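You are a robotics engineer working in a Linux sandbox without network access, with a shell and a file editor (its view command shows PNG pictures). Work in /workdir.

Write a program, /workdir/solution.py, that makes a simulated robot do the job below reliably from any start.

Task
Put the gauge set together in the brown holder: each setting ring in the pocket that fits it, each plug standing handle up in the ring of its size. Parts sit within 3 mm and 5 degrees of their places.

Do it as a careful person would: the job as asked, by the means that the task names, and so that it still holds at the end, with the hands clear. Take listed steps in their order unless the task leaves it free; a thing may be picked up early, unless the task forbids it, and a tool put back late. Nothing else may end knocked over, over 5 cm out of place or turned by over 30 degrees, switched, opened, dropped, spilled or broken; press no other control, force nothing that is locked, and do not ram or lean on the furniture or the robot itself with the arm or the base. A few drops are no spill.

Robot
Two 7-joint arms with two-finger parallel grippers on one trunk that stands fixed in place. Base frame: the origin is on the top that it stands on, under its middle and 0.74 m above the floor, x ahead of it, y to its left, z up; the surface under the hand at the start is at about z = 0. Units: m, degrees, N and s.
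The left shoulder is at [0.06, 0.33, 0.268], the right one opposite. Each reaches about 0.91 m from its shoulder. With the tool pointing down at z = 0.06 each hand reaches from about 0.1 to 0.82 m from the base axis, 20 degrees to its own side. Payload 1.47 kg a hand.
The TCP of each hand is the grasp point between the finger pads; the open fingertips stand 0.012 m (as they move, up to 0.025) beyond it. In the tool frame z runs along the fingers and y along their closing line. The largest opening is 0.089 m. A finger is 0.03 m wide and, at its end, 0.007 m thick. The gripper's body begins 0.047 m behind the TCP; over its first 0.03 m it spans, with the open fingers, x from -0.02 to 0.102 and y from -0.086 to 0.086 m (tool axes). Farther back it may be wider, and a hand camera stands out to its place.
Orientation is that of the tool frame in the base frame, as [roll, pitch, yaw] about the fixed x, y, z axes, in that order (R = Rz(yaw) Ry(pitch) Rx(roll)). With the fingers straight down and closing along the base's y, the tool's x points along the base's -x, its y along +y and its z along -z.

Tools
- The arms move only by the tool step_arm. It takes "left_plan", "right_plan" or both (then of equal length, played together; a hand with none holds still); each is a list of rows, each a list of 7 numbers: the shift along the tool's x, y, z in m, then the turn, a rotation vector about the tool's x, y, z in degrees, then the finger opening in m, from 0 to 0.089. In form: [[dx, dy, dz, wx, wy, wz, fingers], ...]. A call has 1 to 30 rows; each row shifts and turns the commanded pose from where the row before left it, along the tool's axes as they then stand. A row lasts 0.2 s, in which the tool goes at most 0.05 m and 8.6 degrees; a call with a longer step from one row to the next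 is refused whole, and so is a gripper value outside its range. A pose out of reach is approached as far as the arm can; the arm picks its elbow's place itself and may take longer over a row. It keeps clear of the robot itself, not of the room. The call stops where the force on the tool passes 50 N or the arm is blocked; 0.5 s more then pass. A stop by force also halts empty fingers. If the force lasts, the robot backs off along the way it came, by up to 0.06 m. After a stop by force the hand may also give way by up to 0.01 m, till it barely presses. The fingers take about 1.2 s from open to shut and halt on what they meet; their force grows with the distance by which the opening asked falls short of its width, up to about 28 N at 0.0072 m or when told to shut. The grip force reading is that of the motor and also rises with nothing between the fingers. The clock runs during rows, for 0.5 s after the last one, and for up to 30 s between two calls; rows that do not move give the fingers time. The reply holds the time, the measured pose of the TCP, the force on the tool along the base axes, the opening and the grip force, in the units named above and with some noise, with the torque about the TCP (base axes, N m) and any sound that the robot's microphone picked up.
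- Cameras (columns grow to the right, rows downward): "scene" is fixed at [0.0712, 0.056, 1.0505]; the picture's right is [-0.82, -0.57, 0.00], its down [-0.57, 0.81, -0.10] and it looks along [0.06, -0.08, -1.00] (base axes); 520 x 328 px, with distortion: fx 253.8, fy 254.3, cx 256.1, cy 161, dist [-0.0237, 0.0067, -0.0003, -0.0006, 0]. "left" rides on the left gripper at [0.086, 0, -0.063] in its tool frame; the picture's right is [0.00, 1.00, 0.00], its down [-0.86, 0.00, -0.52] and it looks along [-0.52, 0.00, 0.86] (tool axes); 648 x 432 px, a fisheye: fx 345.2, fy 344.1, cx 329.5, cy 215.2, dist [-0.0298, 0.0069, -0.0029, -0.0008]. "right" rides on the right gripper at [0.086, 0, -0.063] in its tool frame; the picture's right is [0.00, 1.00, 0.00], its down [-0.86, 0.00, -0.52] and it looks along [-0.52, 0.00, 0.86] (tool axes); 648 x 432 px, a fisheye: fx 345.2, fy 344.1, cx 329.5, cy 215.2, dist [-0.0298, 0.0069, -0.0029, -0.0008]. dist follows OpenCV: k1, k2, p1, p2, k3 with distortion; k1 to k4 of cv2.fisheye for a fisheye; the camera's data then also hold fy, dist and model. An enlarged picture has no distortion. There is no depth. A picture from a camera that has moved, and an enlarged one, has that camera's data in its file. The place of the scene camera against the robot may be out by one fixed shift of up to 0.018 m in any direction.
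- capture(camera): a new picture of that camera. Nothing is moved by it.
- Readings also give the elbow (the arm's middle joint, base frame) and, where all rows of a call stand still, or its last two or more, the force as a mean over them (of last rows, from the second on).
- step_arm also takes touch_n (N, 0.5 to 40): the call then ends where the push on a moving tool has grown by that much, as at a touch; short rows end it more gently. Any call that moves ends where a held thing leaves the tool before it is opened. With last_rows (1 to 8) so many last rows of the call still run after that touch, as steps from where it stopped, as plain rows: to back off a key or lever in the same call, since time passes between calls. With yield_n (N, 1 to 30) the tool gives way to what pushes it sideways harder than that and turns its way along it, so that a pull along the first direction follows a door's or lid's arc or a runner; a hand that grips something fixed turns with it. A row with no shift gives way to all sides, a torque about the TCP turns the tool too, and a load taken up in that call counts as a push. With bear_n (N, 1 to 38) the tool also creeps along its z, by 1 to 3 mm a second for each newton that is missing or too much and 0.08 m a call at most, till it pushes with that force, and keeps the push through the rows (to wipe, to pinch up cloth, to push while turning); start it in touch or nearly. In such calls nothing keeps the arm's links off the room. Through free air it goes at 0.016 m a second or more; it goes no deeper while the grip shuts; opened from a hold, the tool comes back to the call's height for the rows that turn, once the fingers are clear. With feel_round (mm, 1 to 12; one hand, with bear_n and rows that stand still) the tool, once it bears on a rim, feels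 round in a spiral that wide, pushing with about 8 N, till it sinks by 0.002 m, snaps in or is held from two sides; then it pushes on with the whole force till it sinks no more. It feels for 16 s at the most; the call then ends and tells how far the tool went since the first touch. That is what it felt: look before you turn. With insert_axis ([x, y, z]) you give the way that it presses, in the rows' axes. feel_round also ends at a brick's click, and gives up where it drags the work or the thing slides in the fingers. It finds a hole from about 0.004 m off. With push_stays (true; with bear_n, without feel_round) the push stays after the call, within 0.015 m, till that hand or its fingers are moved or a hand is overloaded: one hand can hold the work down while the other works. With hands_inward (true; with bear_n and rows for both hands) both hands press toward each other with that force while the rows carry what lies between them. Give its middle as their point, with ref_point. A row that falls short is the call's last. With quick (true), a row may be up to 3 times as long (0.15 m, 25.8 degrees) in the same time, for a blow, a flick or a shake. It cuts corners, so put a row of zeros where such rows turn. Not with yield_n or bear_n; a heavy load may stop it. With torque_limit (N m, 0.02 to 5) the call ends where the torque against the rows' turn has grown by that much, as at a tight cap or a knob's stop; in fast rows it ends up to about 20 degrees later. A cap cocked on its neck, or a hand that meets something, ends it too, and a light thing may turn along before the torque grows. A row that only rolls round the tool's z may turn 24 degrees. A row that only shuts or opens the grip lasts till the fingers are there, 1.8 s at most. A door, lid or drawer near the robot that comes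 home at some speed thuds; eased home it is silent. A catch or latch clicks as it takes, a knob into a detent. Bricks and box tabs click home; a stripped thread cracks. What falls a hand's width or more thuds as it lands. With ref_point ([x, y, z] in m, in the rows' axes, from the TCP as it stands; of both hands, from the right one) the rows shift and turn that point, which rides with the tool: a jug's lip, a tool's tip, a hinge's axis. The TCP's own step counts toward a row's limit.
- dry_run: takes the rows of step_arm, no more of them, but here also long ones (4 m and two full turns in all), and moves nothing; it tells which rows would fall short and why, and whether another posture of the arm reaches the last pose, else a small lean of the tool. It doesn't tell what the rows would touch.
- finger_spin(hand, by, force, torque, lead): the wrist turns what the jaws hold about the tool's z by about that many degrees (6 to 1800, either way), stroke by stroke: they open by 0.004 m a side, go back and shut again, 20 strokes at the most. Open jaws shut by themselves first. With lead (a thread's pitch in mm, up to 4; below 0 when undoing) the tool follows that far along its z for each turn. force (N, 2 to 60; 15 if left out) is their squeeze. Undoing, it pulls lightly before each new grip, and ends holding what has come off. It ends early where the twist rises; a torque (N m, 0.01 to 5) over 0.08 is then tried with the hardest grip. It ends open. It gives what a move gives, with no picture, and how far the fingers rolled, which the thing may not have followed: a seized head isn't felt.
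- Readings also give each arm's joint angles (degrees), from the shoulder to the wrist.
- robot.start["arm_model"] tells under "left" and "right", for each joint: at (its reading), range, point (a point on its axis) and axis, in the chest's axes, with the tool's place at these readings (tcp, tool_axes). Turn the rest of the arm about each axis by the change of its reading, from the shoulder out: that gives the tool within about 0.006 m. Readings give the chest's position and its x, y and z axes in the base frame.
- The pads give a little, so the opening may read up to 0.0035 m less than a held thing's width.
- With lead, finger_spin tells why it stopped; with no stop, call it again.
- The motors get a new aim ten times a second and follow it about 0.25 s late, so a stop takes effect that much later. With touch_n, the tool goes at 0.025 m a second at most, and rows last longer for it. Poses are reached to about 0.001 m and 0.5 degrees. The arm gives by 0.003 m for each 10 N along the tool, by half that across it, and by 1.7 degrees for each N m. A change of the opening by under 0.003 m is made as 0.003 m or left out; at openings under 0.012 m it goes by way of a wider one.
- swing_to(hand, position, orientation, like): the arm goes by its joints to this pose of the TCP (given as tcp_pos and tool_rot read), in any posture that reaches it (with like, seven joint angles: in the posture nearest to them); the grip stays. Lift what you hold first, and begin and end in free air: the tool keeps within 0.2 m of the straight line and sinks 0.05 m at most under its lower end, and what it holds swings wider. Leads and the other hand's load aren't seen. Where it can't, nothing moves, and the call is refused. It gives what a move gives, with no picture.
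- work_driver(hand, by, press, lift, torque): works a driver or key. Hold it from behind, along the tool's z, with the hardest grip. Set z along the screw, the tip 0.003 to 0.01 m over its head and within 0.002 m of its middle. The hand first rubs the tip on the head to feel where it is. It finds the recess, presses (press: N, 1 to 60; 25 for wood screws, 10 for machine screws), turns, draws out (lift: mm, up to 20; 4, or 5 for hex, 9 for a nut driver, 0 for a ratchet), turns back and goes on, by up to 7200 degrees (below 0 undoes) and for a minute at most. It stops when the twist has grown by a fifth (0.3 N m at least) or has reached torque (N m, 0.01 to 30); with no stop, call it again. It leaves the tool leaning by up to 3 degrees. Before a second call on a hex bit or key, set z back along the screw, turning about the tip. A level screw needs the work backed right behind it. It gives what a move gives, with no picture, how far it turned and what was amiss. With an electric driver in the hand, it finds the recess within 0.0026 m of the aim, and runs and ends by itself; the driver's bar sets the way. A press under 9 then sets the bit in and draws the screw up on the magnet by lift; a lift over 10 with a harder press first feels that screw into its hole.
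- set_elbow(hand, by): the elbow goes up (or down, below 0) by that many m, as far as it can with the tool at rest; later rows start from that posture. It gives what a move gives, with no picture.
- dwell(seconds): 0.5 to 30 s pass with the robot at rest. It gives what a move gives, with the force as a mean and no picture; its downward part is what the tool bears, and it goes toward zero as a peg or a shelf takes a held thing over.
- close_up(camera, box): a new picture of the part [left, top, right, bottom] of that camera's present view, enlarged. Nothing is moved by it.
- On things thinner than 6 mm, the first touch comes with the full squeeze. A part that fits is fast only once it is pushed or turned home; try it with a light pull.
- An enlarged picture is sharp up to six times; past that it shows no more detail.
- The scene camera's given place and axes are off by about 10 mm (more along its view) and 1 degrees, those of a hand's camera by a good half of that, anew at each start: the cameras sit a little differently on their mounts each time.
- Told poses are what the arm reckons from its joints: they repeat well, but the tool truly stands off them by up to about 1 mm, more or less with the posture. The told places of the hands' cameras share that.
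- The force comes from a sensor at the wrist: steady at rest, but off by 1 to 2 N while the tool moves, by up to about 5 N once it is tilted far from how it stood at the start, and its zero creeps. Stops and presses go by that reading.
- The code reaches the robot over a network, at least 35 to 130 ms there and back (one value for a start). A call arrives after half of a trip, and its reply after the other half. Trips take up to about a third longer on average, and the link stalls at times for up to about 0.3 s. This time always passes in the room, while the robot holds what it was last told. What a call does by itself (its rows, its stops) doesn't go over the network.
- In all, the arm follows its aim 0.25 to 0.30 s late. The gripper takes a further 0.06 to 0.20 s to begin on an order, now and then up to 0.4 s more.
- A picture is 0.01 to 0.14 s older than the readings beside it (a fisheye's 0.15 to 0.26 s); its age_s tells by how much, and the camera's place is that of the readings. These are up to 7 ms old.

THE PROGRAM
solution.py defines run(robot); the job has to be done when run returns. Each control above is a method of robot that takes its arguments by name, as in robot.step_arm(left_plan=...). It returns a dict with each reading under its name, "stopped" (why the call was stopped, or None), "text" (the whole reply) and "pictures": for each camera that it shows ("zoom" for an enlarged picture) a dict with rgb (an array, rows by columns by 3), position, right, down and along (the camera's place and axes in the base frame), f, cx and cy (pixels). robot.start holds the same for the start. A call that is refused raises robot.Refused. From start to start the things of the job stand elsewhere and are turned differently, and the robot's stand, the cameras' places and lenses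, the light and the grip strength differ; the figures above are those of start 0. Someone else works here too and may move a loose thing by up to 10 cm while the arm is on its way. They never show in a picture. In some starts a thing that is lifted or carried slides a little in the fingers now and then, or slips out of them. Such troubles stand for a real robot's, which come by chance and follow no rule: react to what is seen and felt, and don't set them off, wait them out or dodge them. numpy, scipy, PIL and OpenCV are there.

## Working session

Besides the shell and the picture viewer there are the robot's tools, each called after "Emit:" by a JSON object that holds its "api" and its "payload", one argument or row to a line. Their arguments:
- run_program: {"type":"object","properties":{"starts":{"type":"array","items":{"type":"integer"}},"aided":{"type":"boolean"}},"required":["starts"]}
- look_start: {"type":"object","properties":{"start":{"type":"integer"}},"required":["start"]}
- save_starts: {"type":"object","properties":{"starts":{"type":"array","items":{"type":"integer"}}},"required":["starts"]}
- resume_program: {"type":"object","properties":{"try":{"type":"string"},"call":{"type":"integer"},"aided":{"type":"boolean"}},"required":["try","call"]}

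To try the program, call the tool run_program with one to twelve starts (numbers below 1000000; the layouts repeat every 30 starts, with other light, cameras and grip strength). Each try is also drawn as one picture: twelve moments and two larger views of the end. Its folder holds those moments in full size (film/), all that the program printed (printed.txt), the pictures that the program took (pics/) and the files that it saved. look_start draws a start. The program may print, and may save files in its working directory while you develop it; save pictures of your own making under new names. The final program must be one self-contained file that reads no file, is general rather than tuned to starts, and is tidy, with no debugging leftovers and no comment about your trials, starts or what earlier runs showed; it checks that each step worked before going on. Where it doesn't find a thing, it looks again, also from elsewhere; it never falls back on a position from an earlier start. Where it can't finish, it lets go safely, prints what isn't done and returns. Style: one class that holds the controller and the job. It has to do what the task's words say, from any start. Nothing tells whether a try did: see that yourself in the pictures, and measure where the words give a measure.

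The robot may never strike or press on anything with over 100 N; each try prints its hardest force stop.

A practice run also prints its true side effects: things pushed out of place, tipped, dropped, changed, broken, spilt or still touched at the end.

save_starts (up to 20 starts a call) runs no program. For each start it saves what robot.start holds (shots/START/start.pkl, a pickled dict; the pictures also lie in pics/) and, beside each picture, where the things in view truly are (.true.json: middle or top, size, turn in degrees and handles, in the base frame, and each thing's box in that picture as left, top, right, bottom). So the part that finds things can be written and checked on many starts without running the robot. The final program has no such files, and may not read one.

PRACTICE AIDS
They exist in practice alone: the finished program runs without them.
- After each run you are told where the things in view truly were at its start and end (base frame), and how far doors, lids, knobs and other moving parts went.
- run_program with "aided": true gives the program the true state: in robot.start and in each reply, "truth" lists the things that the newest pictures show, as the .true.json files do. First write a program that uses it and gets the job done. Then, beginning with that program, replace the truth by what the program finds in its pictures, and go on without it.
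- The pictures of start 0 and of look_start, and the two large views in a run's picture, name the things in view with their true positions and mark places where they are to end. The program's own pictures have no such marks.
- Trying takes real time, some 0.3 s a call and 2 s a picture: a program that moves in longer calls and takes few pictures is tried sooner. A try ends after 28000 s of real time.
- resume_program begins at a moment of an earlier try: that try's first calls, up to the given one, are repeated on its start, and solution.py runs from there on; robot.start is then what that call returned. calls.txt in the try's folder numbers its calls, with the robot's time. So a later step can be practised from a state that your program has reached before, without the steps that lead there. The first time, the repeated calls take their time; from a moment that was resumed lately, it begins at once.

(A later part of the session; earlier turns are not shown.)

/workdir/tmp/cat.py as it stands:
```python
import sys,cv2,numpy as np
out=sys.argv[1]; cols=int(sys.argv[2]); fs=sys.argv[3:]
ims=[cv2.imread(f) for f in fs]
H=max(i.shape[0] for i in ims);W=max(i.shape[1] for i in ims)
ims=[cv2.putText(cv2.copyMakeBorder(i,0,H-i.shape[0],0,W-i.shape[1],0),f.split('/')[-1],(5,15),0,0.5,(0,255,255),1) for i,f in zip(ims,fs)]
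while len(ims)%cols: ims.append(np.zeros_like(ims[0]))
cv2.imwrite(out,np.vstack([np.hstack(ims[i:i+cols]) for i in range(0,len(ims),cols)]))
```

View /workdir/tmp/a.png

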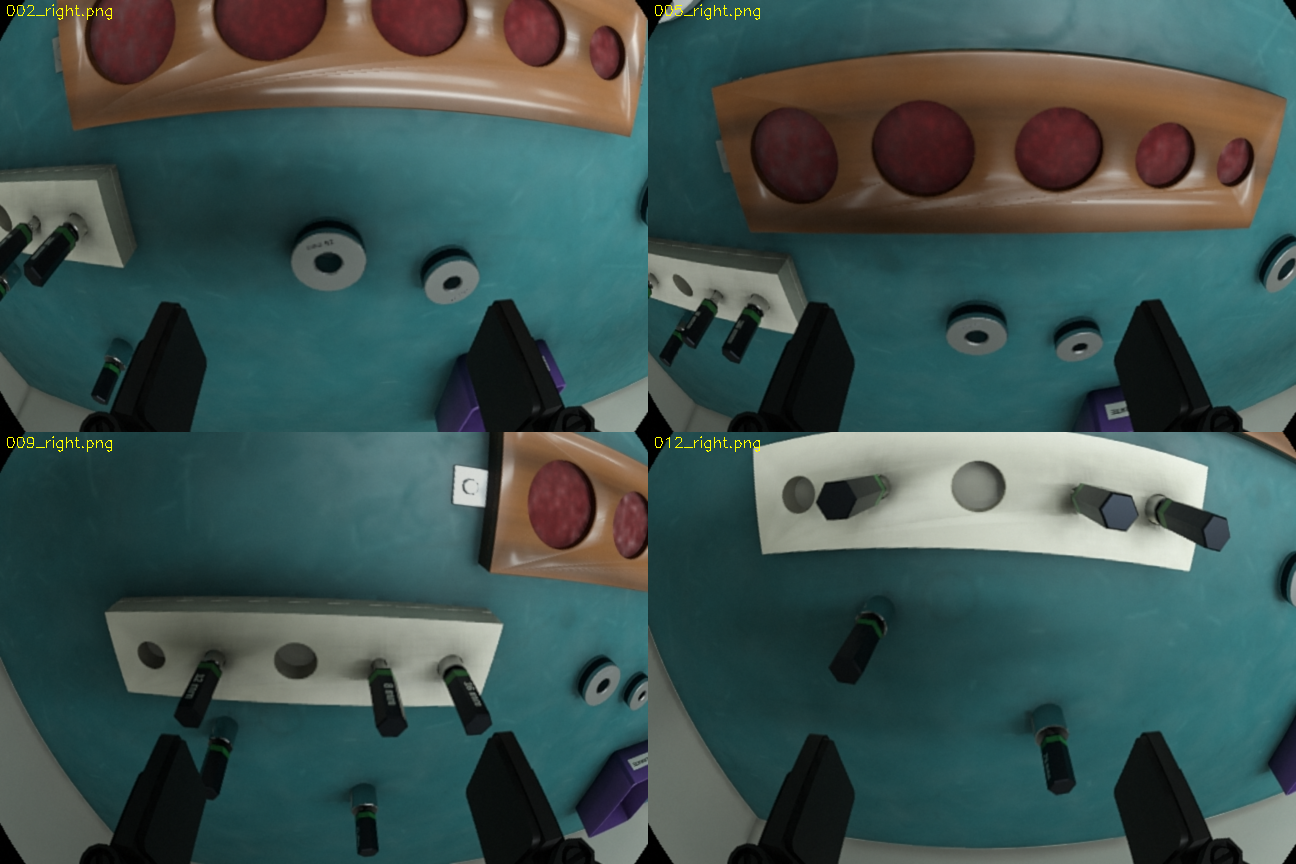

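View /workdir/tmp/b.png

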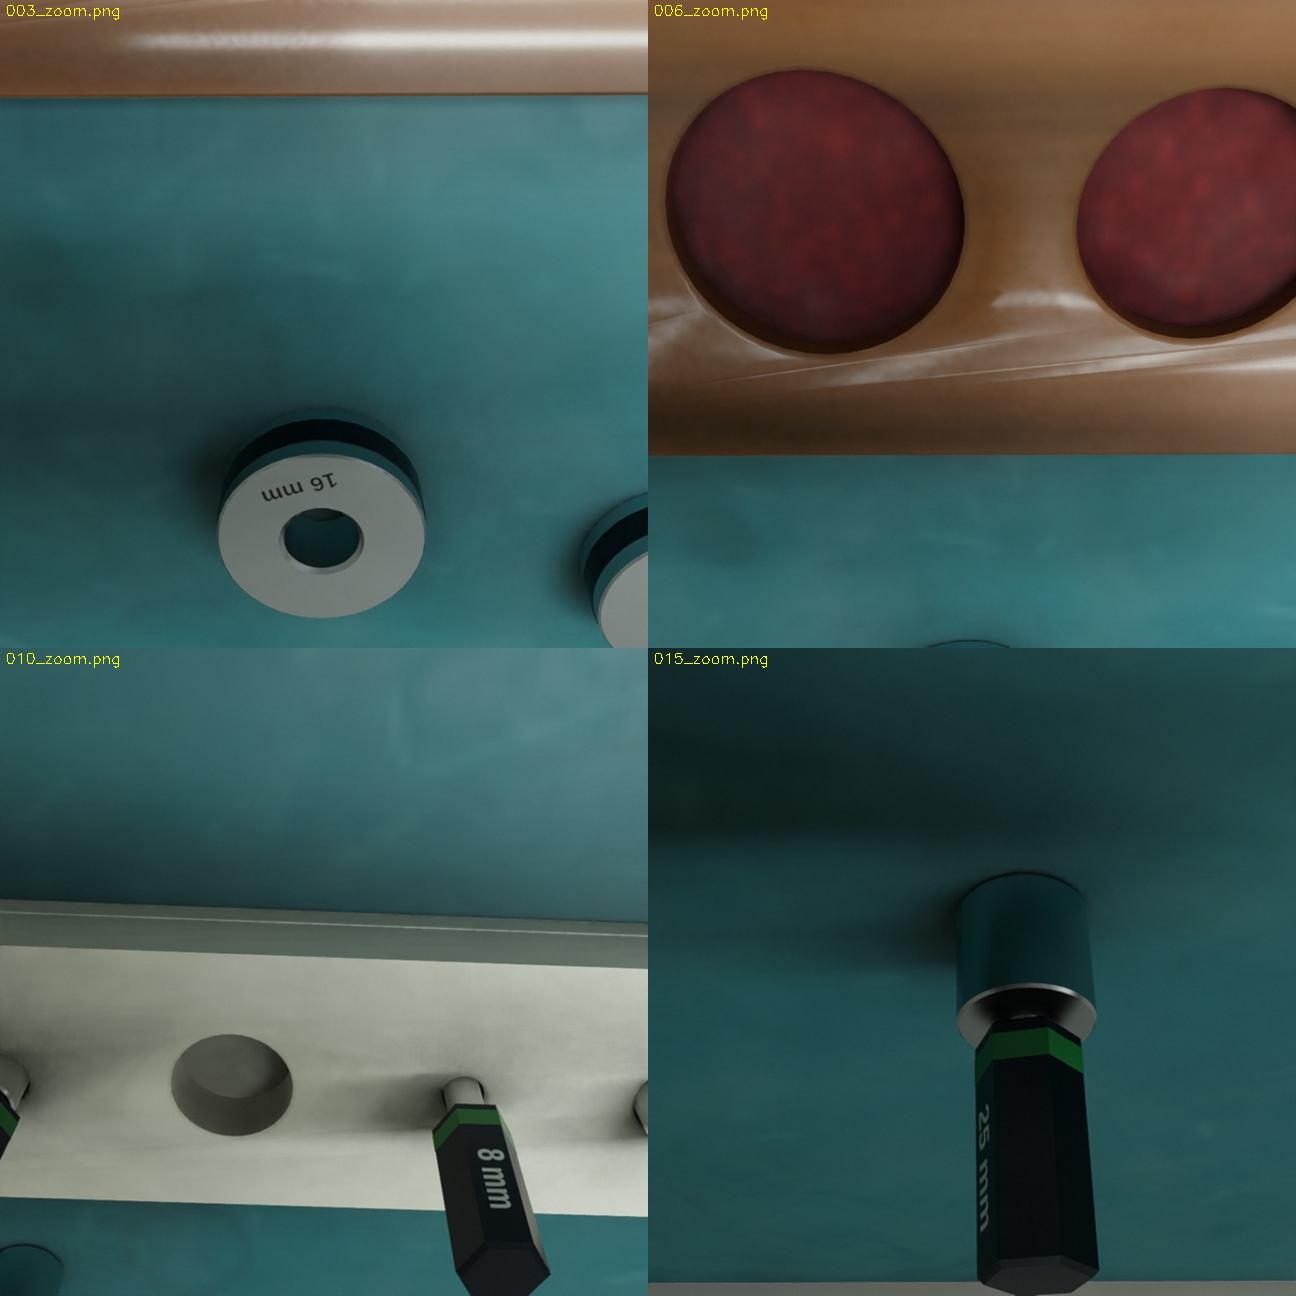

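```bash
cd /workdir; mkdir -p dev; cat > dev/base.py <<'E'
import numpy as np, pickle, os, time
from scipy.spatial.transform import Rotation as Rot
CAM=np.array([0.086,0,-0.063]); ALONG=np.array([-0.5176,0,0.8556])
def tool(yaw,pitch=0,roll=0):
    return Rot.from_euler('ZYX',[yaw,pitch,roll],degrees=True).as_matrix()@np.diag([-1.,1,-1])
class X:
    def __init__(s,robot):
        s.r=robot; s.last=robot.start; s.log=[]; s.w={h:0.089 for h in ('left','right')}
    def pose(s,h):
        return np.array(s.last[h+'_tcp_pos']), Rot.from_euler('xyz',s.last[h+'_tool_rot'],degrees=True).as_matrix()
    def rows(s,h,p,R,w=None,start=None,step=0.045):
        w=s.w[h] if w is None else w
        p0,R0=start or s.pose(h)
        rv=Rot.from_matrix(R0.T@R).as_rotvec()
        n=int(max(np.ceil(np.linalg.norm(np.array(p)-p0)/step),np.ceil(np.degrees(np.linalg.norm(rv))/8),1))
        rows=[];Rc=R0
        for i in range(n):
            rows.append([float(v) for v in list(Rc.T@(np.array(p)-p0)/n)+list(np.degrees(rv)/n)+[w]])
            Rc=Rc@Rot.from_rotvec(rv/n).as_matrix()
        return rows
    def go(s,h,p,R,w=None,still=1,step=0.045,**k):
        if w is not None: s.w[h]=w
        rows=s.rows(h,p,R,step=step)+[[0,0,0,0,0,0,s.w[h]]]*still
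        s.last=s.r.step_arm(**{h+'_plan':rows},**k)
        q,_=s.pose(h)
        print('go',h,np.round(p,4),'->',q,s.last[h+'_tool_rot'],s.last['stopped'],'F',s.last[h+'_contact_force'],'w',s.last[h+'_width'],s.last[h+'_grip_force'],s.last[h+'_joint angles'])
        extra=[l for l in s.last['text'].split('\n') if not l.startswith(('left_','right_','chest','time'))]
        if extra: print('    ',extra)
        return s.last
    def look(s,h,target,dist,yaw,pitch=0):
        R=tool(yaw,pitch)
        s.go(h,np.array(target)-R@(ALONG*dist+CAM),R)
    def shot(s,h,tag,box=None):
        r=s.r.capture(camera=h) if box is None else s.r.close_up(camera=h,box=box)
        pic=list(r['pictures'].values())[0]
        s.log.append(dict(tag=tag,hand=h,pic=pic,pose=s.pose(h) if h!='scene' else None,truth=r.get('truth'),last={k:v for k,v in s.last.items() if k not in('pictures','truth')}))
        return pic
    def save(s): pickle.dump(s.log,open('log.pkl','wb'))
E
cat dev/base.py > solution.py; cat >> solution.py <<'E'
def run(robot):
    x=X(robot)
    print(os.getcwd(), os.path.exists('/workdir/dev/base.py'))
    c=[0.24,-0.13,0.02]
    for yaw,pitch,d in [(0,31,0.25),(0,0,0.22),(-60,10,0.2),(-120,0,0.2),(-180,10,0.22),(-90,31,0.25),(40,10,0.22)]:
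        x.look('right',c,d,yaw,pitch); x.shot('right','holder')
        x.shot('right','holderz',[150,60,500,370])
    # side views of a plug
    x.go('right',[0.35,-0.3,0.25],tool(0))
    x.look('right',[0.494,-0.351,0.035],0.2,0,-10); x.shot('right','plug',[270,160,390,270])
    x.look('right',[0.494,-0.351,0.035],0.2,0,31); x.shot('right','plug',[270,160,390,270])
    x.go('right',[0.55,-0.3,0.25],tool(-90))
    x.look('right',[0.494,-0.351,0.035],0.2,-90,-35); x.shot('right','plug',[270,160,390,270])
    x.go('right',[0.45,-0.3,0.25],tool(-90))
    x.look('right',[0.332,-0.33,0.035],0.24,-90,-15); x.shot('right','plug',[230,130,430,300])
    x.go('right',[0.45,-0.3,0.25],tool(-170))
    x.look('right',[0.332,-0.33,0.035],0.22,-175,-25); x.shot('right','plug',[230,130,430,300])
    x.look('right',[0.327,-0.452,0.035],0.22,-175,-25); x.shot('right','plug',[230,130,430,300])
    x.go('right',[0.4,-0.3,0.3],tool(-90))
    x.go('right',[0.4,-0.35,0.3],tool(0))
    x.look('left',[0.055,0.0,0.1],0.5,0,55); x.shot('left','mast')
    x.save()
    for h,p in [('left',[0.055,0.094,0.033]),('left',[0.018,0.103,0.033]),('left',[0.105,0.004,0.033]),('right',[0.066,-0.064,0.033]),('right',[0.152,-0.375,0.065]),('right',[0.188,-0.307,0.065]),('left',[0.058,0.213,0.033])]:
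        for yaw in (0,-90,90,179):
            a=(np.array([p[0],p[1],0.2]),tool(yaw))
            rows=x.rows(h,*a,step=0.2)[:]
            rows+=x.rows(h,p,tool(yaw),start=a,step=0.05)
            try: r=robot.dry_run(**{h+'_plan':rows[:30]}); print(h,p,yaw,len(rows),r['text'])
            except robot.Refused as e: print('refused',e)
E
```

```text
(no output)
```

Emit:
{"api": "run_program", "payload": {
  "starts": [0],
  "aided": true
}}

```text
start 0: the program ran to its end; ended at 56 s after 69 calls; force stops 0; side effects: none; picture: runs/005_start0/film.png
truly, at the start (base frame, m): setting ring middle [0.178, 0.18, 0.009], turned -34.0 degrees; setting plug middle [0.332, -0.352, 0.043], turned -93.0 degrees; setting ring middle [0.383, -0.063, 0.009], turned 128.0 degrees; setting plug middle [0.327, -0.452, 0.043], turned -93.0 degrees; setting ring middle [0.364, -0.143, 0.009], turned -72.0 degrees; setting plug middle [0.334, -0.306, 0.043], turned -93.0 degrees; setting ring middle [0.055, 0.094, 0.009], turned 157.0 degrees; setting plug middle [0.405, -0.465, 0.035], turned 140.0 degrees; setting ring middle [0.321, 0.138, 0.009], turned -155.0 degrees; setting plug middle [0.494, -0.351, 0.035], turned -18.0 degrees; inner link middle [0.34, 0.4, 0.015], turned -94.0 degrees; inner link middle [0.41, 0.46, 0.015], turned -88.0 degrees; outer plate middle [0.265, 0.399, 0.022], turned -90.0 degrees; stock tub middle [0.55, 0.025, 0.03], turned -87.0 degrees; outer plate middle [0.205, 0.399, 0.022], turned -90.0 degrees; inner link middle [0.34, 0.52, 0.015], turned -87.0 degrees
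truly, at the end (base frame, m): setting ring middle [0.178, 0.18, 0.009], turned -34.0 degrees; setting plug middle [0.332, -0.352, 0.043], turned -93.0 degrees; setting ring middle [0.383, -0.063, 0.009], turned 128.0 degrees; setting plug middle [0.327, -0.452, 0.043], turned -93.0 degrees; setting ring middle [0.364, -0.143, 0.009], turned -72.0 degrees; setting plug middle [0.334, -0.306, 0.043], turned -93.0 degrees; setting ring middle [0.055, 0.094, 0.009], turned 157.0 degrees; setting plug middle [0.405, -0.465, 0.035], turned 140.0 degrees; setting ring middle [0.321, 0.138, 0.009], turned -155.0 degrees; setting plug middle [0.494, -0.351, 0.035], turned -18.0 degrees; gauge stand middle [0.329, -0.402, 0.012], turned -93.0 degrees
, 0.065] 90 16 right hand would fall short: row 1, 2, 3, 4, 5, 6, 7, 8, 9, 10, 11, 12, 13 (row 1: joint 3, 7 at its end (1 is at the shoulder); short by 0.02 m and 7.0 degrees; no clear posture reaches the last pose from here)
right [0.152, -0.375, 0.065] 179 25 right hand would fall short: row 21, 22, 24, 25 (row 21: the arm would meet the robot's body; short by 0.012 m and 8.0 degrees; no clear posture reaches the last pose from here)
right [0.188, -0.307, 0.065] 0 5 right hand would fall short: row 1, 2, 3, 4, 5 (row 1: joint 1, 3, 7 at its end (1 is at the shoulder); short by 0.079 m and 3.0 degrees; no clear posture reaches the last pose from here; it does with the tool turned by [-21.0, 21.0, 0.0] degrees about the base axes)
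right [0.188, -0.307, 0.065] -90 14 right hand would fall short: row 10, 11, 14 (row 10: the arm would meet the robot's body; short by 0.019 m and 6.0 degrees; no clear posture reaches the last pose from here)
right [0.188, -0.307, 0.065] 90 16 right hand would fall short: row 1, 2, 3, 4, 5, 6, 7, 8, 9, 10, 11, 12, 13 (row 1: joint 3, 7 at its end (1 is at the shoulder); short by 0.017 m and 7.0 degrees; no clear posture reaches the last pose from here)
right [0.188, -0.307, 0.065] 179 25 right hand would fall short: row 22, 24, 25 (row 22: the arm would meet the robot's body; short by 0.005 m and 4.0 degrees; another posture of the arm reaches the last pose)
left [0.058, 0.213, 0.033] 0 11 left hand would fall short: row 7, 8, 9, 10, 11 (row 7: the arm would meet the robot's body; short by 0.05 m and 7.0 degrees; no clear posture reaches the last pose from here; it does with the tool turned by [30.0, 0.0, 0.0] degrees about the base axes)
left [0.058, 0.213, 0.033] -90 17 left hand would fall short: row 12, 13, 14, 15, 16, 17 (row 12: the arm would meet the robot's body; short by 0.022 m and 6.0 degrees; no clear posture reaches the last pose from here; it does with the tool turned by [30.0, 0.0, 0.0] degrees about the base axes)
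left [0.058, 0.213, 0.033] 90 17 left hand would fall short: row 13, 15, 16, 17 (row 13: the arm would meet the robot's body; short by 0.018 m and 5.0 degrees; no clear posture reaches the last pose from here; it does with the tool turned by [0.0, 15.0, 0.0] degrees about the base axes)
left [0.058, 0.213, 0.033] 179 27 left hand would fall short: row 21, 22, 23, 25, 26, 27 (row 21: the arm would meet the robot's body; short by 0.014 m and 6.0 degrees; no clear posture reaches the last pose from here)
```

```bash
cd /workdir/runs/005_start0; ls . pics | head -70 | tr '\n' ' '; cut -c1-330 printed.txt
```

```text
.: calls.txt film film.png log.pkl pics printed.txt solution.py  pics: 000_left.json 000_left.png 000_right.json 000_right.png 000_scene.json 000_scene.png 002_right.json 002_right.png 003_zoom.json 003_zoom.png 005_right.json 005_right.png 006_zoom.json 006_zoom.png 009_right.json 009_right.png 010_zoom.json 010_zoom.png 012_right.json 012_right.png 013_zoom.json 013_zoom.png 016_right.json 016_right.png 017_zoom.json 017_zoom.png 019_right.json 019_right.png 020_zoom.json 020_zoom.png 023_right.json 023_right.png 024_zoom.json 024_zoom.png 027_zoom.json 027_zoom.png 030_zoom.json 030_zoom.png 034_zoom.json 034_zoom.png 037_zoom.json 037_zoom.png 041_zoom.json 041_zoom.png 043_zoom.json 043_zoom.png 049_left.json 049_left.png /workdir/runs/005_start0 True
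go right [ 0.2805 -0.13    0.1717] -> [ 0.2805 -0.1304  0.1712] [-179.9, -31.2, -179.9] None F [0.1, -0.1, 0.0] w 0.0888 0.0 [61.6, -8.4, -30.3, 134.8, 12.0, 79.6, -152.6]
     ["right joints allow a turn about the tool's z of: [330.0, -20.0]"]
go right [ 0.2121 -0.13    0.1452] -> [ 0.2124 -0.1297  0.1454] [179.9, 0.3, 179.8] None F [0.0, 0.1, 0.1] w 0.0888 0.1 [60.6, -40.9, -8.3, 165.4, -6.8, 55.1, -121.5]
     ["right joints allow a turn about the tool's z of: [360.0, -100.0]"]
go right [ 0.2408 -0.1313  0.1295] -> [ 0.2406 -0.1311  0.1292] [-179.9, -9.8, 119.9] None F [-0.3, -0.1, 0.0] w 0.0888 0.1 [48.1, -35.5, -7.4, 166.3, 7.2, 47.2, -82.7]
     ["right joints allow a turn about the tool's z of: [300.0, -150.0]"]
go right [ 0.2488 -0.1148  0.1281] -> [ 0.2489 -0.1146  0.1288] [-179.6, -0.1, 60.1] None F [-0.1, 0.1, 0.0] w 0.0888 0.1 [34.8, -29.4, 14.5, 161.1, 10.1, 48.0, -19.3]
     ["right joints allow a turn about the tool's z of: [240.0, -210.0]"]
go right [ 0.2457 -0.13    0.1482] -> [ 0.2456 -0.1308  0.1479] [-179.9, -10.4, -0.2] None F [0.1, 0.2, -0.1] w 0.0888 0.0 [24.8, -46.4, 30.8, 167.0, 18.7, 49.4, 37.1]
     ["right joints allow a turn about the tool's z of: [170.0, -280.0]"]
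go right [ 0.24   -0.1705  0.1717] -> [ 0.2398 -0.1703  0.1718] [-179.6, -31.0, 89.9] None F [-0.2, 0.0, -0.1] w 0.0888 0.0 [36.8, -66.8, -24.0, 177.8, 7.6, 54.2, -69.4]
     ["right joints allow a turn about the tool's z of: [290.0, -150.0]"]
go right [ 0.2356 -0.1337  0.1482] -> [ 0.2362 -0.1339  0.1486] [-179.9, -10.0, -139.9] None F [0.1, -0.1, -0.3] w 0.0888 0.2 [84.1, -33.2, -35.9, 154.2, -18.0, 65.1, -156.3]
     ["right joints allow a turn about the tool's z of: [360.0, -70.0]"]
go right [ 0.35 -0.3   0.25] -> [ 0.3499 -0.2997  0.2509] [-179.9, 0.1, 179.9] None F [0.1, 0.3, -0.4] w 0.0888 0.0 [56.6, -49.5, -38.3, 143.8, -28.7, 80.1, -145.0]
     ["right joints allow a turn about the tool's z of: [360.0, -80.0]"]
go right [ 0.458  -0.351   0.1384] -> [ 0.4575 -0.3513  0.1381] [-180.0, 10.2, 179.9] None F [-0.3, -0.1, -0.2] w 0.0888 0.0 [65.3, -31.6, -68.9, 146.3, -43.9, 43.8, -151.0]
     ["right joints allow a turn about the tool's z of: [360.0, -40.0]"]
go right [ 0.5347 -0.351   0.1367] -> [ 0.5342 -0.3494  0.1364] [179.9, -31.1, -179.6] None F [-0.2, -0.2, 0.0] w 0.0888 0.1 [137.2, -48.3, -120.7, 85.4, -31.5, 99.9, -159.0]
     ["right joints allow a turn about the tool's z of: [350.0, -30.0]"]
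go right [ 0.55 -0.3   0.25] -> [ 0.5506 -0.3011  0.2497] [-179.8, 0.1, 90.0] None F [0.0, 0.0, -0.1] w 0.0888 0.1 [123.8, -7.2, -117.6, 109.2, -7.0, 67.8, -81.3]
     ["right joints allow a turn about the tool's z of: [260.0, -130.0]"]
go right [ 0.494  -0.2746  0.1135] -> [ 0.4948 -0.2737  0.1136] [179.6, 35.2, 89.8] None F [-0.3, 0.0, -0.2] w 0.0888 0.1 [151.8, -22.1, -125.3, 121.6, -51.3, 74.5, -35.1]
     ["right joints allow a turn about the tool's z of: [210.0, -150.0]"]
go right [ 0.45 -0.3   0.25] -> [ 0.4502 -0.2997  0.2501] [180.0, -0.2, 89.9] None F [-0.2, 0.2, -0.4] w 0.0888 0.0 [138.5, 21.5, -139.3, 129.2, 15.1, 68.1, -98.4]
     ["right joints allow a turn about the tool's z of: [310.0, -80.0]"]
go right [ 0.332  -0.2562  0.1626] -> [ 0.3312 -0.2568  0.1626] [-179.8, 15.1, 89.8] None F [0.1, -0.1, -0.6] w 0.0888 0.1 [153.3, 43.2, -130.3, 154.0, 19.0, 62.6, -86.5]
     ["right joints allow a turn about the tool's z of: [140.0, -100.0]"]
go right [ 0.45 -0.3   0.25] -> [ 0.4506 -0.3004  0.2507] [179.9, 0.0, 10.1] None F [0.1, 0.1, -0.2] w 0.0888 0.0 [117.4, 32.0, -123.5, 128.1, 27.5, 72.9, -29.4]
     ["right joints allow a turn about the tool's z of: [240.0, -160.0]"]
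go right [ 0.4099 -0.3232  0.1367] -> [ 0.4098 -0.322   0.1368] [-179.8, 25.1, 5.2] None F [0.0, -0.2, -0.2] w 0.0888 0.1 [75.4, 17.1, -76.9, 125.8, 13.1, 76.2, -15.8]
     ["right joints allow a turn about the tool's z of: [240.0, -170.0]"]
go right [ 0.4049 -0.4452  0.1367] -> [ 0.4048 -0.4456  0.1363] [-179.9, 25.0, 4.9] None F [0.0, 0.1, -0.2] w 0.0888 0.1 [58.1, 20.3, -76.1, 124.7, 9.5, 73.8, -30.6]
     ["right joints allow a turn about the tool's z of: [250.0, -150.0]"]
go right [ 0.4 -0.3  0.3] -> [ 0.3995 -0.2997  0.3   ] [179.9, -0.1, 90.1] None F [-0.2, -0.1, -0.1] w 0.0888 0.0 [135.1, 36.5, -142.2, 129.8, 21.8, 81.1, -106.5]
     ["right joints allow a turn about the tool's z of: [330.0, -80.0]"]
go right [ 0.4  -0.35  0.3 ] -> [ 0.3998 -0.3436  0.2997] [-179.3, 0.0, 171.5] None F [-0.2, 0.0, 0.0] w 0.0888 0.0 [172.4, 27.2, -175.3, 130.9, 1.5, 76.3, -175.3]
     ['right hand out of reach, approached as far as the arm can: row 12 (row 12: joint 3, 7 at its end (1 is at the shoulder); short by 0.005 m and 7.0 degrees)', "right joints allow a turn about the tool's z of: [360.0, 0.0]"]
go left [0.2547 0.     0.4508] -> [0.2536 0.0007 0.4502] [179.9, -55.0, 179.8] None F [0.3, 0.3, -0.1] w 0.0888 0.0 [77.4, 20.3, -55.6, 72.9, 50.8, 142.4, -136.9]
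     ["left joints allow a turn about the tool's z of: [40.0, -210.0]"]
left [0.055, 0.094, 0.033] 0 11 every row is in reach
left [0.055, 0.094, 0.033] -90 17 every row is in reach
left [0.055, 0.094, 0.033] 90 17 every row is in reach
left [0.055, 0.094, 0.033] 179 27 left hand would fall short: row 26 (row 26: the arm would meet the robot's body; short by 0.009 m and 0.0 degrees; another posture of the arm reaches the last pose)
left [0.018, 0.103, 0.033] 0 11 left hand would fall short: row 11 (row 11: the arm would meet the robot's body; short by 0.029 m and 0.0 degrees; no clear posture reaches the last pose from here)
left [0.018, 0.103, 0.033] -90 17 every row is in reach
left [0.018, 0.103, 0.033] 90 17 left hand would fall short: row 16, 17 (row 16: the arm would meet the robot's body; short by 0.011 m and 0.0 degrees; no clear posture reaches the last pose from here; it does with the tool turned by [-15.0, 0.0, 0.0] degrees about the base axes)
left [0.018, 0.103, 0.033] 179 27 left hand would fall short: row 26, 27 (row 26: the arm would meet the robot's body; short by 0.025 m and 0.0 degrees; no clear posture reaches the last pose from here)
left [0.105, 0.004, 0.033] 0 11 left hand would fall short: row 10, 11 (row 10: the arm would meet the robot's body; short by 0.025 m and 0.0 degrees; no clear posture reaches the last pose from here; it does with the tool turned by [-11.0, 11.0, 0.0] degrees about the base axes)
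left [0.105, 0.004, 0.033] -90 17 left hand would fall short: row 17 (row 17: the arm would meet the robot's body; short by 0.025 m and 0.0 degrees; no clear posture reaches the last pose from here; it does with the tool turned by [0.0, 30.0, 0.0] degrees about the base axes)
left [0.105, 0.004, 0.033] 90 17 left hand would fall short: row 17 (row 17: the arm would meet the robot's body; short by 0.025 m and 0.0 degrees; no clear posture reaches the last pose from here; it does with the tool turned by [0.0, 30.0, 0.0] degrees about the base axes)
left [0.105, 0.004, 0.033] 179 27 every row is in reach
right [0.066, -0.064, 0.033] 0 7 right hand would fall short: row 5, 6, 7 (row 5: joint 1, 2 at its end (1 is at the shoulder); short by 0.02 m and 0.0 degrees; no clear posture reaches the last pose from here)
right [0.066, -0.064, 0.033] -90 15 right hand would fall short: row 13, 14, 15 (row 13: joint 1, 2 at its end (1 is at the shoulder); short by 0.02 m and 0.0 degrees; no clear posture reaches the last pose from here)
right [0.066, -0.064, 0.033] 90 17 right hand would fall short: row 1, 2, 3, 4, 5, 6, 7, 8, 9, 10, 11, 12, 13 (row 1: joint 1, 3, 7 at its end (1 is at the shoulder); short by 0.028 m and 7.0 degrees; no clear posture reaches the last pose from here)
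right [0.066, -0.064, 0.033] 179 26 right hand would fall short: row 24, 25, 26 (row 24: joint 1, 2 at its end (1 is at the shoulder); short by 0.022 m and 0.0 degrees; no clear posture reaches the last pose from here; it does with the tool turned by [30.0, -1.0, 0.0] degrees about the base axes)
right [0.152, -0.375, 0.065] 0 5 right hand would fall short: row 1, 2, 3, 4, 5 (row 1: joint 3, 7 at its end (1 is at the shoulder); short by 0.124 m and 4.0 degrees; no clear posture reaches the last pose from here)
right [0.152, -0.375, 0.065] -90 14 right hand would fall short: row 10, 11, 13, 14 (row 10: the arm would meet the robot's body; short by 0.012 m and 4.0 degrees; no clear posture reaches the last pose from here)
right [0.152, -0.375, 0.065] 90 16 right hand would fall short: row 1, 2, 3, 4, 5, 6, 7, 8, 9, 10, 11, 12, 13 (row 1: joint 3, 7 at its end (1 is at the shoulder); short by 0.02 m and 7.0 degrees; no clear posture reaches the last pose from here)
right [0.152, -0.375, 0.065] 179 25 right hand would fall short: row 21, 22, 24, 25 (row 21: the arm would meet the robot's body; short by 0.012 m and 8.0 degrees; no clear posture reaches the last pose from here)
right [0.188, -0.307, 0.065] 0 5 right hand would fall short: row 1, 2, 3, 4, 5 (row 1: joint 1, 3, 7 at its end (1 is at the shoulder); short by 0.079 m and 3.0 degrees; no clear posture reaches the last pose from here; it does with the tool turned by [-21.0, 21.0, 0.0] degrees about the base axes)
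right [0.188, -0.307, 0.065] -90 14 right hand would fall short: row 10, 11, 14 (row 10: the arm would meet the robot's body; short by 0.019 m and 6.0 degrees; no clear posture reaches the last pose from here)
right [0.188, -0.307, 0.065] 90 16 right hand would fall short: row 1, 2, 3, 4, 5, 6, 7, 8, 9, 10, 11, 12, 13 (row 1: joint 3, 7 at its end (1 is at the shoulder); short by 0.017 m and 7.0 degrees; no clear posture reaches the last pose from here)
right [0.188, -0.307, 0.065] 179 25 right hand would fall short: row 22, 24, 25 (row 22: the arm would meet the robot's body; short by 0.005 m and 4.0 degrees; another posture of the arm reaches the last pose)
left [0.058, 0.213, 0.033] 0 11 left hand would fall short: row 7, 8, 9, 10, 11 (row 7: the arm would meet the robot's body; short by 0.05 m and 7.0 degrees; no clear posture reaches the last pose from here; it does with the tool turned by [30.0, 0.0, 0.0] degrees about the base axes)
left [0.058, 0.213, 0.033] -90 17 left hand would fall short: row 12, 13, 14, 15, 16, 17 (row 12: the arm would meet the robot's body; short by 0.022 m and 6.0 degrees; no clear posture reaches the last pose from here; it does with the tool turned by [30.0, 0.0, 0.0] degrees about the base axes)
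left [0.058, 0.213, 0.033] 90 17 left hand would fall short: row 13, 15, 16, 17 (row 13: the arm would meet the robot's body; short by 0.018 m and 5.0 degrees; no clear posture reaches the last pose from here; it does with the tool turned by [0.0, 15.0, 0.0] degrees about the base axes)
left [0.058, 0.213, 0.033] 179 27 left hand would fall short: row 21, 22, 23, 25, 26, 27 (row 21: the arm would meet the robot's body; short by 0.014 m and 6.0 degrees; no clear posture reaches the last pose from here)
```

```bash
cd /workdir; P=runs/005_start0/pics; python3 tmp/cat.py tmp/a.png 3 $P/027_zoom.png $P/030_zoom.png $P/034_zoom.png $P/037_zoom.png $P/041_zoom.png $P/043_zoom.png; python3 tmp/cat.py tmp/b.png 2 $P/002_right.png $P/049_left.png $P/012_right.png $P/019_right.png
```

```text
(no output)
```

View /workdir/tmp/a.png

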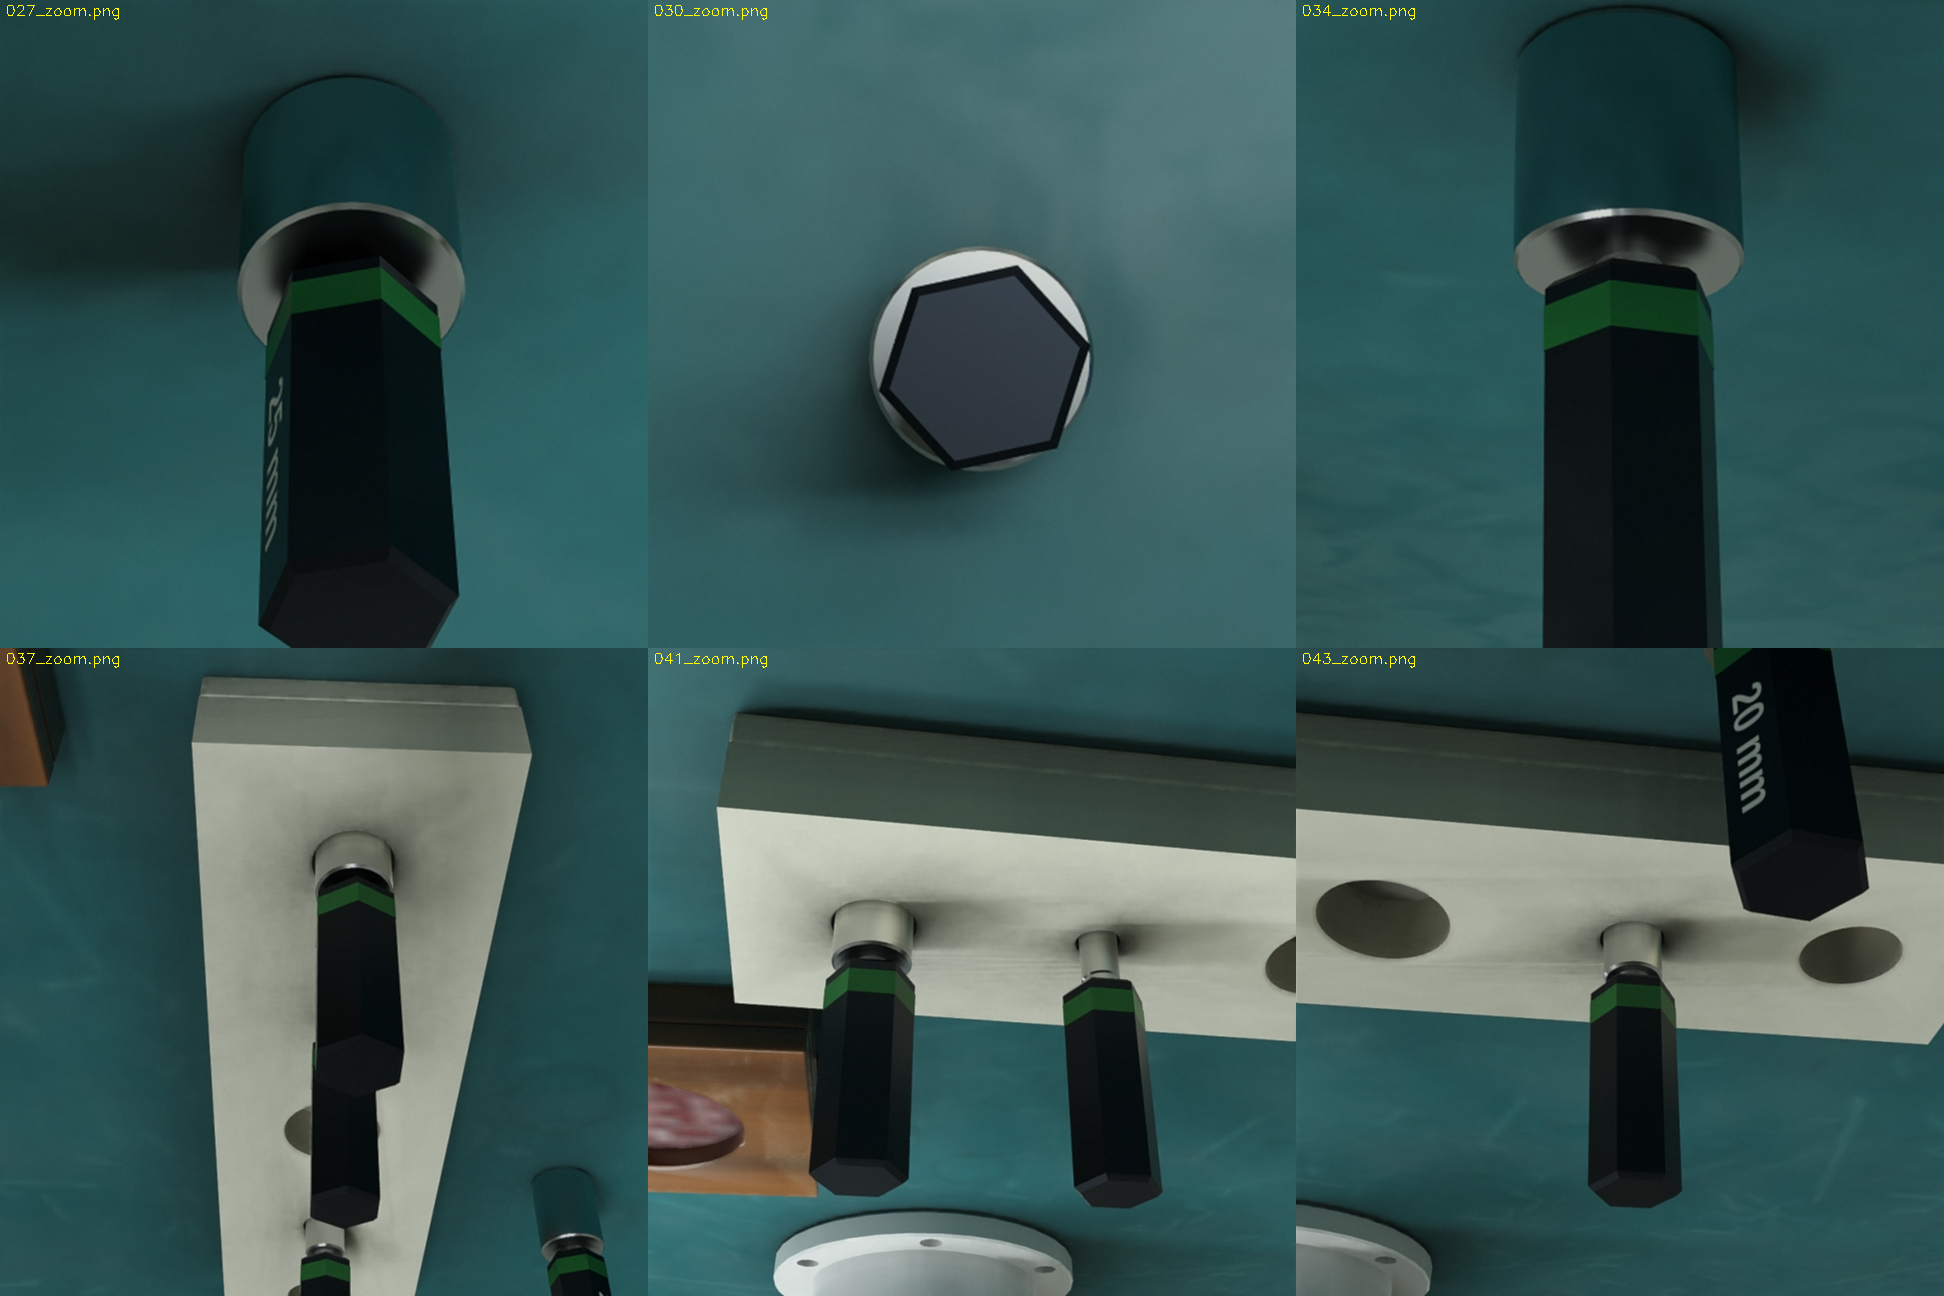

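View /workdir/tmp/b.png

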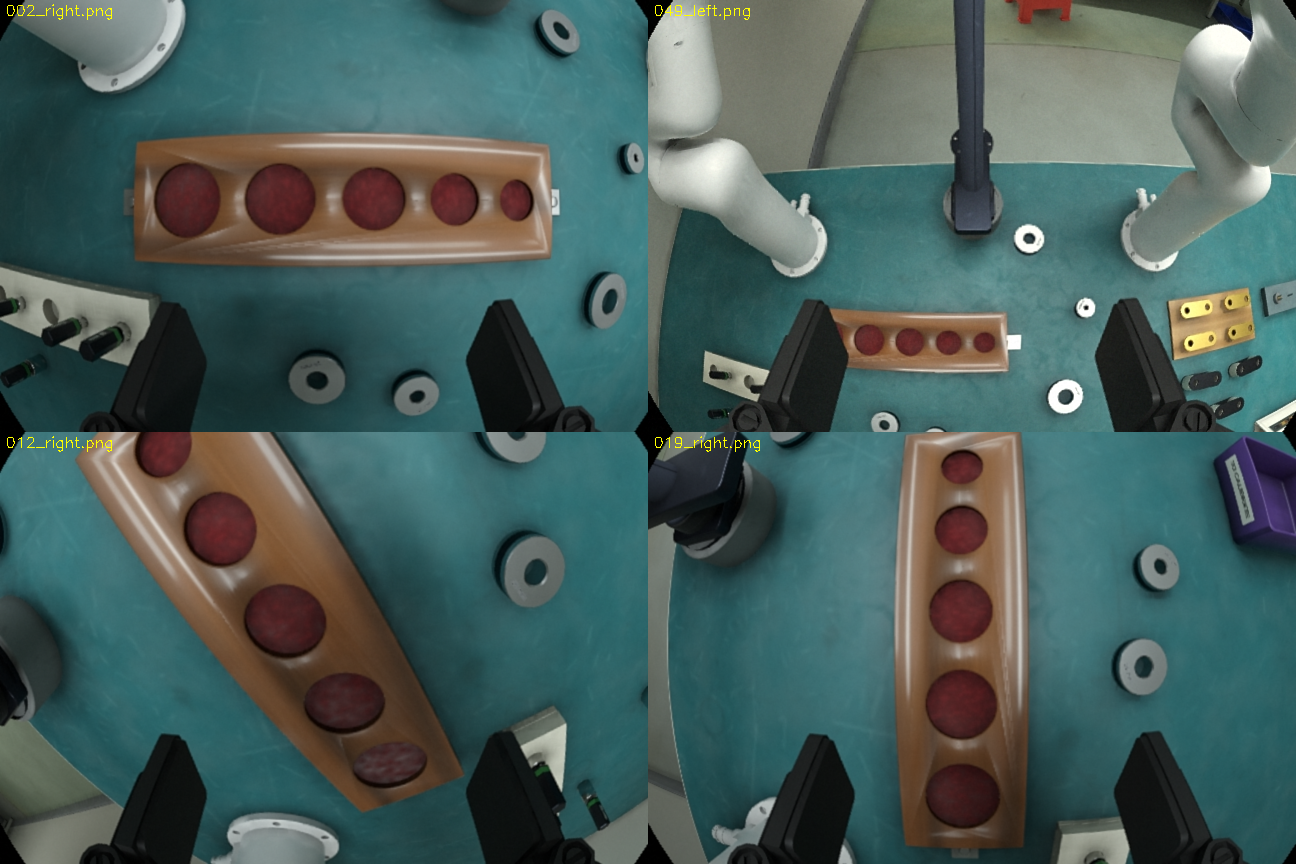

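```bash
cd /workdir; cat > dev/vis0.py <<'E'
import numpy as np, cv2, pickle
from scipy.spatial.transform import Rotation as Rot
from scipy.optimize import least_squares
from scipy import ndimage as ndi
class View:
    def __init__(s,pic,mount=np.zeros(6)):
        s.rgb=pic['rgb'].astype(np.float32); s.pic=pic
        s.p0=np.array(pic['position'],float)
        A=np.array([pic['right'],pic['down'],pic['along']],float).T
        u,_,vt=np.linalg.svd(A); s.R0=u@vt
        s.f=np.array([pic['f'],pic.get('fy',pic['f'])]); s.c=np.array([pic['cx'],pic['cy']])
        s.k=np.array(pic['dist'],float) if pic.get('model')=='fisheye' else None
        s.set(mount)
    def set(s,m):
        s.p=s.p0+s.R0@m[:3]; s.R=s.R0@Rot.from_rotvec(m[3:]).as_matrix(); return s
    def px(s,P):
        q=(np.asarray(P)-s.p)@s.R
        if s.k is None: return q[...,:2]/q[...,2:]*s.f+s.c
        r=np.hypot(q[...,0],q[...,1])+1e-12; t=np.arctan2(r,q[...,2]); t2=t*t
        d=t*(1+t2*(s.k[0]+t2*(s.k[1]+t2*(s.k[2]+t2*s.k[3]))))
        return q[...,:2]*(d/r)[...,None]*s.f+s.c
    def ray(s,uv):
        q=(np.asarray(uv,float)-s.c)/s.f
        if s.k is None: v=np.concatenate([q,np.ones(q.shape[:-1]+(1,))],-1); return v/np.linalg.norm(v,axis=-1,keepdims=True)
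        d=np.hypot(q[...,0],q[...,1])+1e-12; t=d.copy()
        for _ in range(8):
            t2=t*t; t=d/(1+t2*(s.k[0]+t2*(s.k[1]+t2*(s.k[2]+t2*s.k[3]))))
        return np.concatenate([q*(np.sin(t)/d)[...,None],np.cos(t)[...,None]],-1)
    def hit(s,rays,z):
        d=rays@s.R.T
        return s.p+d*((z-s.p[2])/d[...,2])[...,None]
    def sample(s,img,uv):
        return ndi.map_coordinates(img,[uv[...,1],uv[...,0]],order=1,cval=np.nan)
def rim(v,img,c,r,reach,n=90):
    a=np.linspace(0,2*np.pi,n,endpoint=False); d=np.stack([np.cos(a),np.sin(a),0*a],1)
    t=np.linspace(-reach,reach,61)
    uv=v.px(np.array(c)+d[:,None]*(r+t)[None,:,None])
    g=np.gradient(ndi.gaussian_filter1d(v.sample(img,uv),1.0,axis=1),axis=1)
    ok=np.isfinite(g).all(1); g=np.nan_to_num(g)
    i=np.clip(g.argmax(1),1,59); k=np.arange(n)
    y0,y1,y2=g[k,i-1],g[k,i],g[k,i+1]
    o=np.clip(0.5*(y0-y2)/(y0-2*y1+y2-1e-9),-1,1)
    ok&=(i>1)&(i<59)
    tt=t[i]+o*(t[1]-t[0])
    return v.px(np.array(c)+d*(r+tt)[:,None])[ok]
E
cat > tmp/t1.py <<'E'
import sys; sys.path.insert(0,'dev')
from vis0 import *
L=pickle.load(open('runs/005_start0/log.pkl','rb'))
V=[View(l['pic']) for l in L if l['tag'].startswith('holder')]
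v=V[0]
P=np.array([v.hit(v.ray(np.array(p,float)),0.025) for p in [(187,200),(280,199),(373,199),(453,199),(516,200)]])
print(P)
for sel,name in [(V[0::2],'fish'),(V[1::2],'zoom'),(V,'all')]:
    x=np.concatenate([np.zeros(6),[0.025],np.c_[P[:,:2],[0.029,0.026,0.023,0.02,0.017]].ravel()])
    for reach in (0.012,0.008,0.004,0.002,0.0015):
        obs=[]
        for v in sel:
            v.set(x[:6]); img=cv2.GaussianBlur(v.rgb[...,1],(0,0),0.7)
            for j in range(5):
                c=x[7+3*j:10+3*j]
                uv=rim(v,img,[c[0],c[1],x[6]],c[2],reach)
                if len(uv)>60: obs.append((v,j,v.ray(uv)))
        def res(x,sep=False):
            out=[]
            for v,j,r in obs:
                v.set(x[:6]); c=x[7+3*j:10+3*j]
                out.append(np.linalg.norm(v.hit(r,x[6])[:,:2]-c[:2],axis=1)-c[2])
            return out if sep else np.concatenate(out)*1000
        s=least_squares(res,x,loss='soft_l1',f_scale=reach*100,x_scale=0.01); x=s.x
    print(name,'mount',np.round(x[:3]*1000,2),np.round(np.degrees(x[3:6]),2),'z',x[6],'mad',np.median(abs(s.fun)))
    c=x[7:].reshape(5,3); print(np.round(c*1000,2), np.round(np.linalg.norm(np.diff(c[:,:2],axis=0),axis=1)*1000,2))
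for (v,j,r) in obs:
    v.set(x[:6]); h=v.hit(r,x[6])[:,:2]
    s=least_squares(lambda c:(np.linalg.norm(h-c[:2],axis=1)-c[2])*1000,c[j],loss='soft_l1',f_scale=0.1)
    print(V.index(v),j,np.round((s.x-c[j])*1000,2),round(np.median(abs(s.fun)),3))
np.save('tmp/mount0.npy',x)
E
python3 tmp/t1.py
```

```text
[[ 0.22909819 -0.23947356  0.025     ]
 [ 0.22886489 -0.1667664   0.025     ]
 [ 0.22874064 -0.10023385  0.025     ]
 [ 0.22810691 -0.03932731  0.025     ]
 [ 0.22794913  0.01707841  0.025     ]]
fish mount [-2.   -3.03  9.34] [-0.15 -0.01  0.46] z 0.01778966045613512 mad 0.18540538504424955
[[ 225.32 -242.28   28.59]
 [ 225.77 -169.05   25.61]
 [ 226.05 -101.79   22.65]
 [ 226.41  -40.51   19.61]
 [ 226.65   14.73   16.59]] [73.23 67.27 61.28 55.25]
zoom mount [-2.7  -2.92 11.45] [-0.03  0.12  0.11] z 0.01778592868646188 mad 0.12410441979017126
[[ 226.39 -241.28   28.24]
 [ 226.24 -168.72   25.28]
 [ 226.07 -102.12   22.33]
 [ 225.97  -41.41   19.34]
 [ 225.68   13.14   16.34]] [72.57 66.6  60.71 54.55]
all mount [-2.33 -2.86 10.19] [-0.08  0.04  0.43] z 0.01791876433735983 mad 0.21863232759744208
[[ 225.61 -241.8    28.41]
 [ 225.9  -168.88   25.47]
 [ 226.14 -101.91   22.5 ]
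 [ 226.38  -40.88   19.49]
 [ 226.5    14.13   16.5 ]] [72.93 66.97 61.03 55.01]
0 0 [-0.05  0.16  0.06] 0.16
0 1 [-0.11 -0.07  0.1 ] 0.103
0 2 [-0.05 -0.13  0.14] 0.11
0 3 [-0.03 -0.09  0.06] 0.096
0 4 [ 0.19 -0.12  0.02] 0.118
1 0 [ 0.49  0.16 -0.04] 0.054
1 1 [ 0.48  0.02 -0.06] 0.05
1 2 [ 0.55 -0.06 -0.05] 0.053
1 3 [ 0.55 -0.09 -0.02] 0.045
2 0 [-0.57 -0.01 -0.14] 0.18
2 1 [-0.33 -0.32 -0.07] 0.099
2 2 [-0.19 -0.34 -0.03] 0.098
2 3 [-0.13 -0.3   0.01] 0.111
2 4 [-0.04 -0.15  0.01] 0.151
3 0 [ 0.08  0.17 -0.05] 0.041
3 1 [ 0.15  0.11 -0.06] 0.056
3 2 [ 0.21  0.19 -0.05] 0.048
3 3 [ 0.27  0.36 -0.01] 0.048
4 0 [-0.18  0.13 -0.08] 0.212
4 1 [-0.18  0.1  -0.04] 0.104
4 2 [-0.21 -0.    0.04] 0.09
4 3 [-0.21 -0.12  0.03] 0.081
5 0 [ 0.32 -0.19 -0.05] 0.064
5 1 [ 0.23 -0.09 -0.04] 0.045
5 2 [ 0.21 -0.09 -0.06] 0.035
5 3 [ 0.16 -0.16 -0.06] 0.043
6 0 [0.07 0.53 0.1 ] 0.293
6 1 [ 0.11  0.36 -0.06] 0.101
6 2 [ 0.06  0.26 -0.07] 0.105
6 3 [ 0.05 -0.01  0.  ] 0.095
7 0 [ 0.06 -0.6   0.05] 0.088
7 1 [ 0.03 -0.33 -0.05] 0.058
7 2 [ 0.05 -0.21 -0.09] 0.049
7 3 [ 0.04 -0.32 -0.09] 0.035
8 0 [0.24 0.07 0.08] 0.178
8 1 [0.1  0.26 0.01] 0.169
8 2 [-0.07  0.26  0.01] 0.126
8 3 [-0.23  0.12  0.02] 0.11
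8 4 [-0.22 -0.25 -0.01] 0.137
9 1 [-0.27  0.18  0.02] 0.06
9 2 [-0.33  0.28 -0.  ] 0.067
9 3 [-0.37  0.29 -0.01] 0.054
10 0 [-0.3   0.18  0.11] 0.133
10 1 [-0.23  0.36  0.14] 0.087
10 2 [-0.22  0.62  0.16] 0.13
10 3 [-0.06  0.64  0.04] 0.124
10 4 [0.07 0.55 0.05] 0.154
11 0 [ 0.22 -0.21  0.06] 0.05
11 1 [ 0.21 -0.01  0.03] 0.051
11 2 [0.21 0.07 0.  ] 0.069
11 3 [ 0.25  0.06 -0.02] 0.045
12 0 [-0.45 -0.23 -0.07] 0.102
12 1 [-0.22 -0.46 -0.  ] 0.063
12 2 [-0.19 -0.5   0.01] 0.079
12 3 [-0.09 -0.43  0.05] 0.2
12 4 [ 0.03 -0.18  0.16] 0.404
13 0 [-0.28  0.16 -0.1 ] 0.033
13 1 [-0.24 -0.06 -0.11] 0.039
13 2 [-0.18 -0.05 -0.09] 0.04
13 3 [-0.11  0.1  -0.02] 0.059
13 4 [ 0.03  0.26 -0.05] 0.151
```

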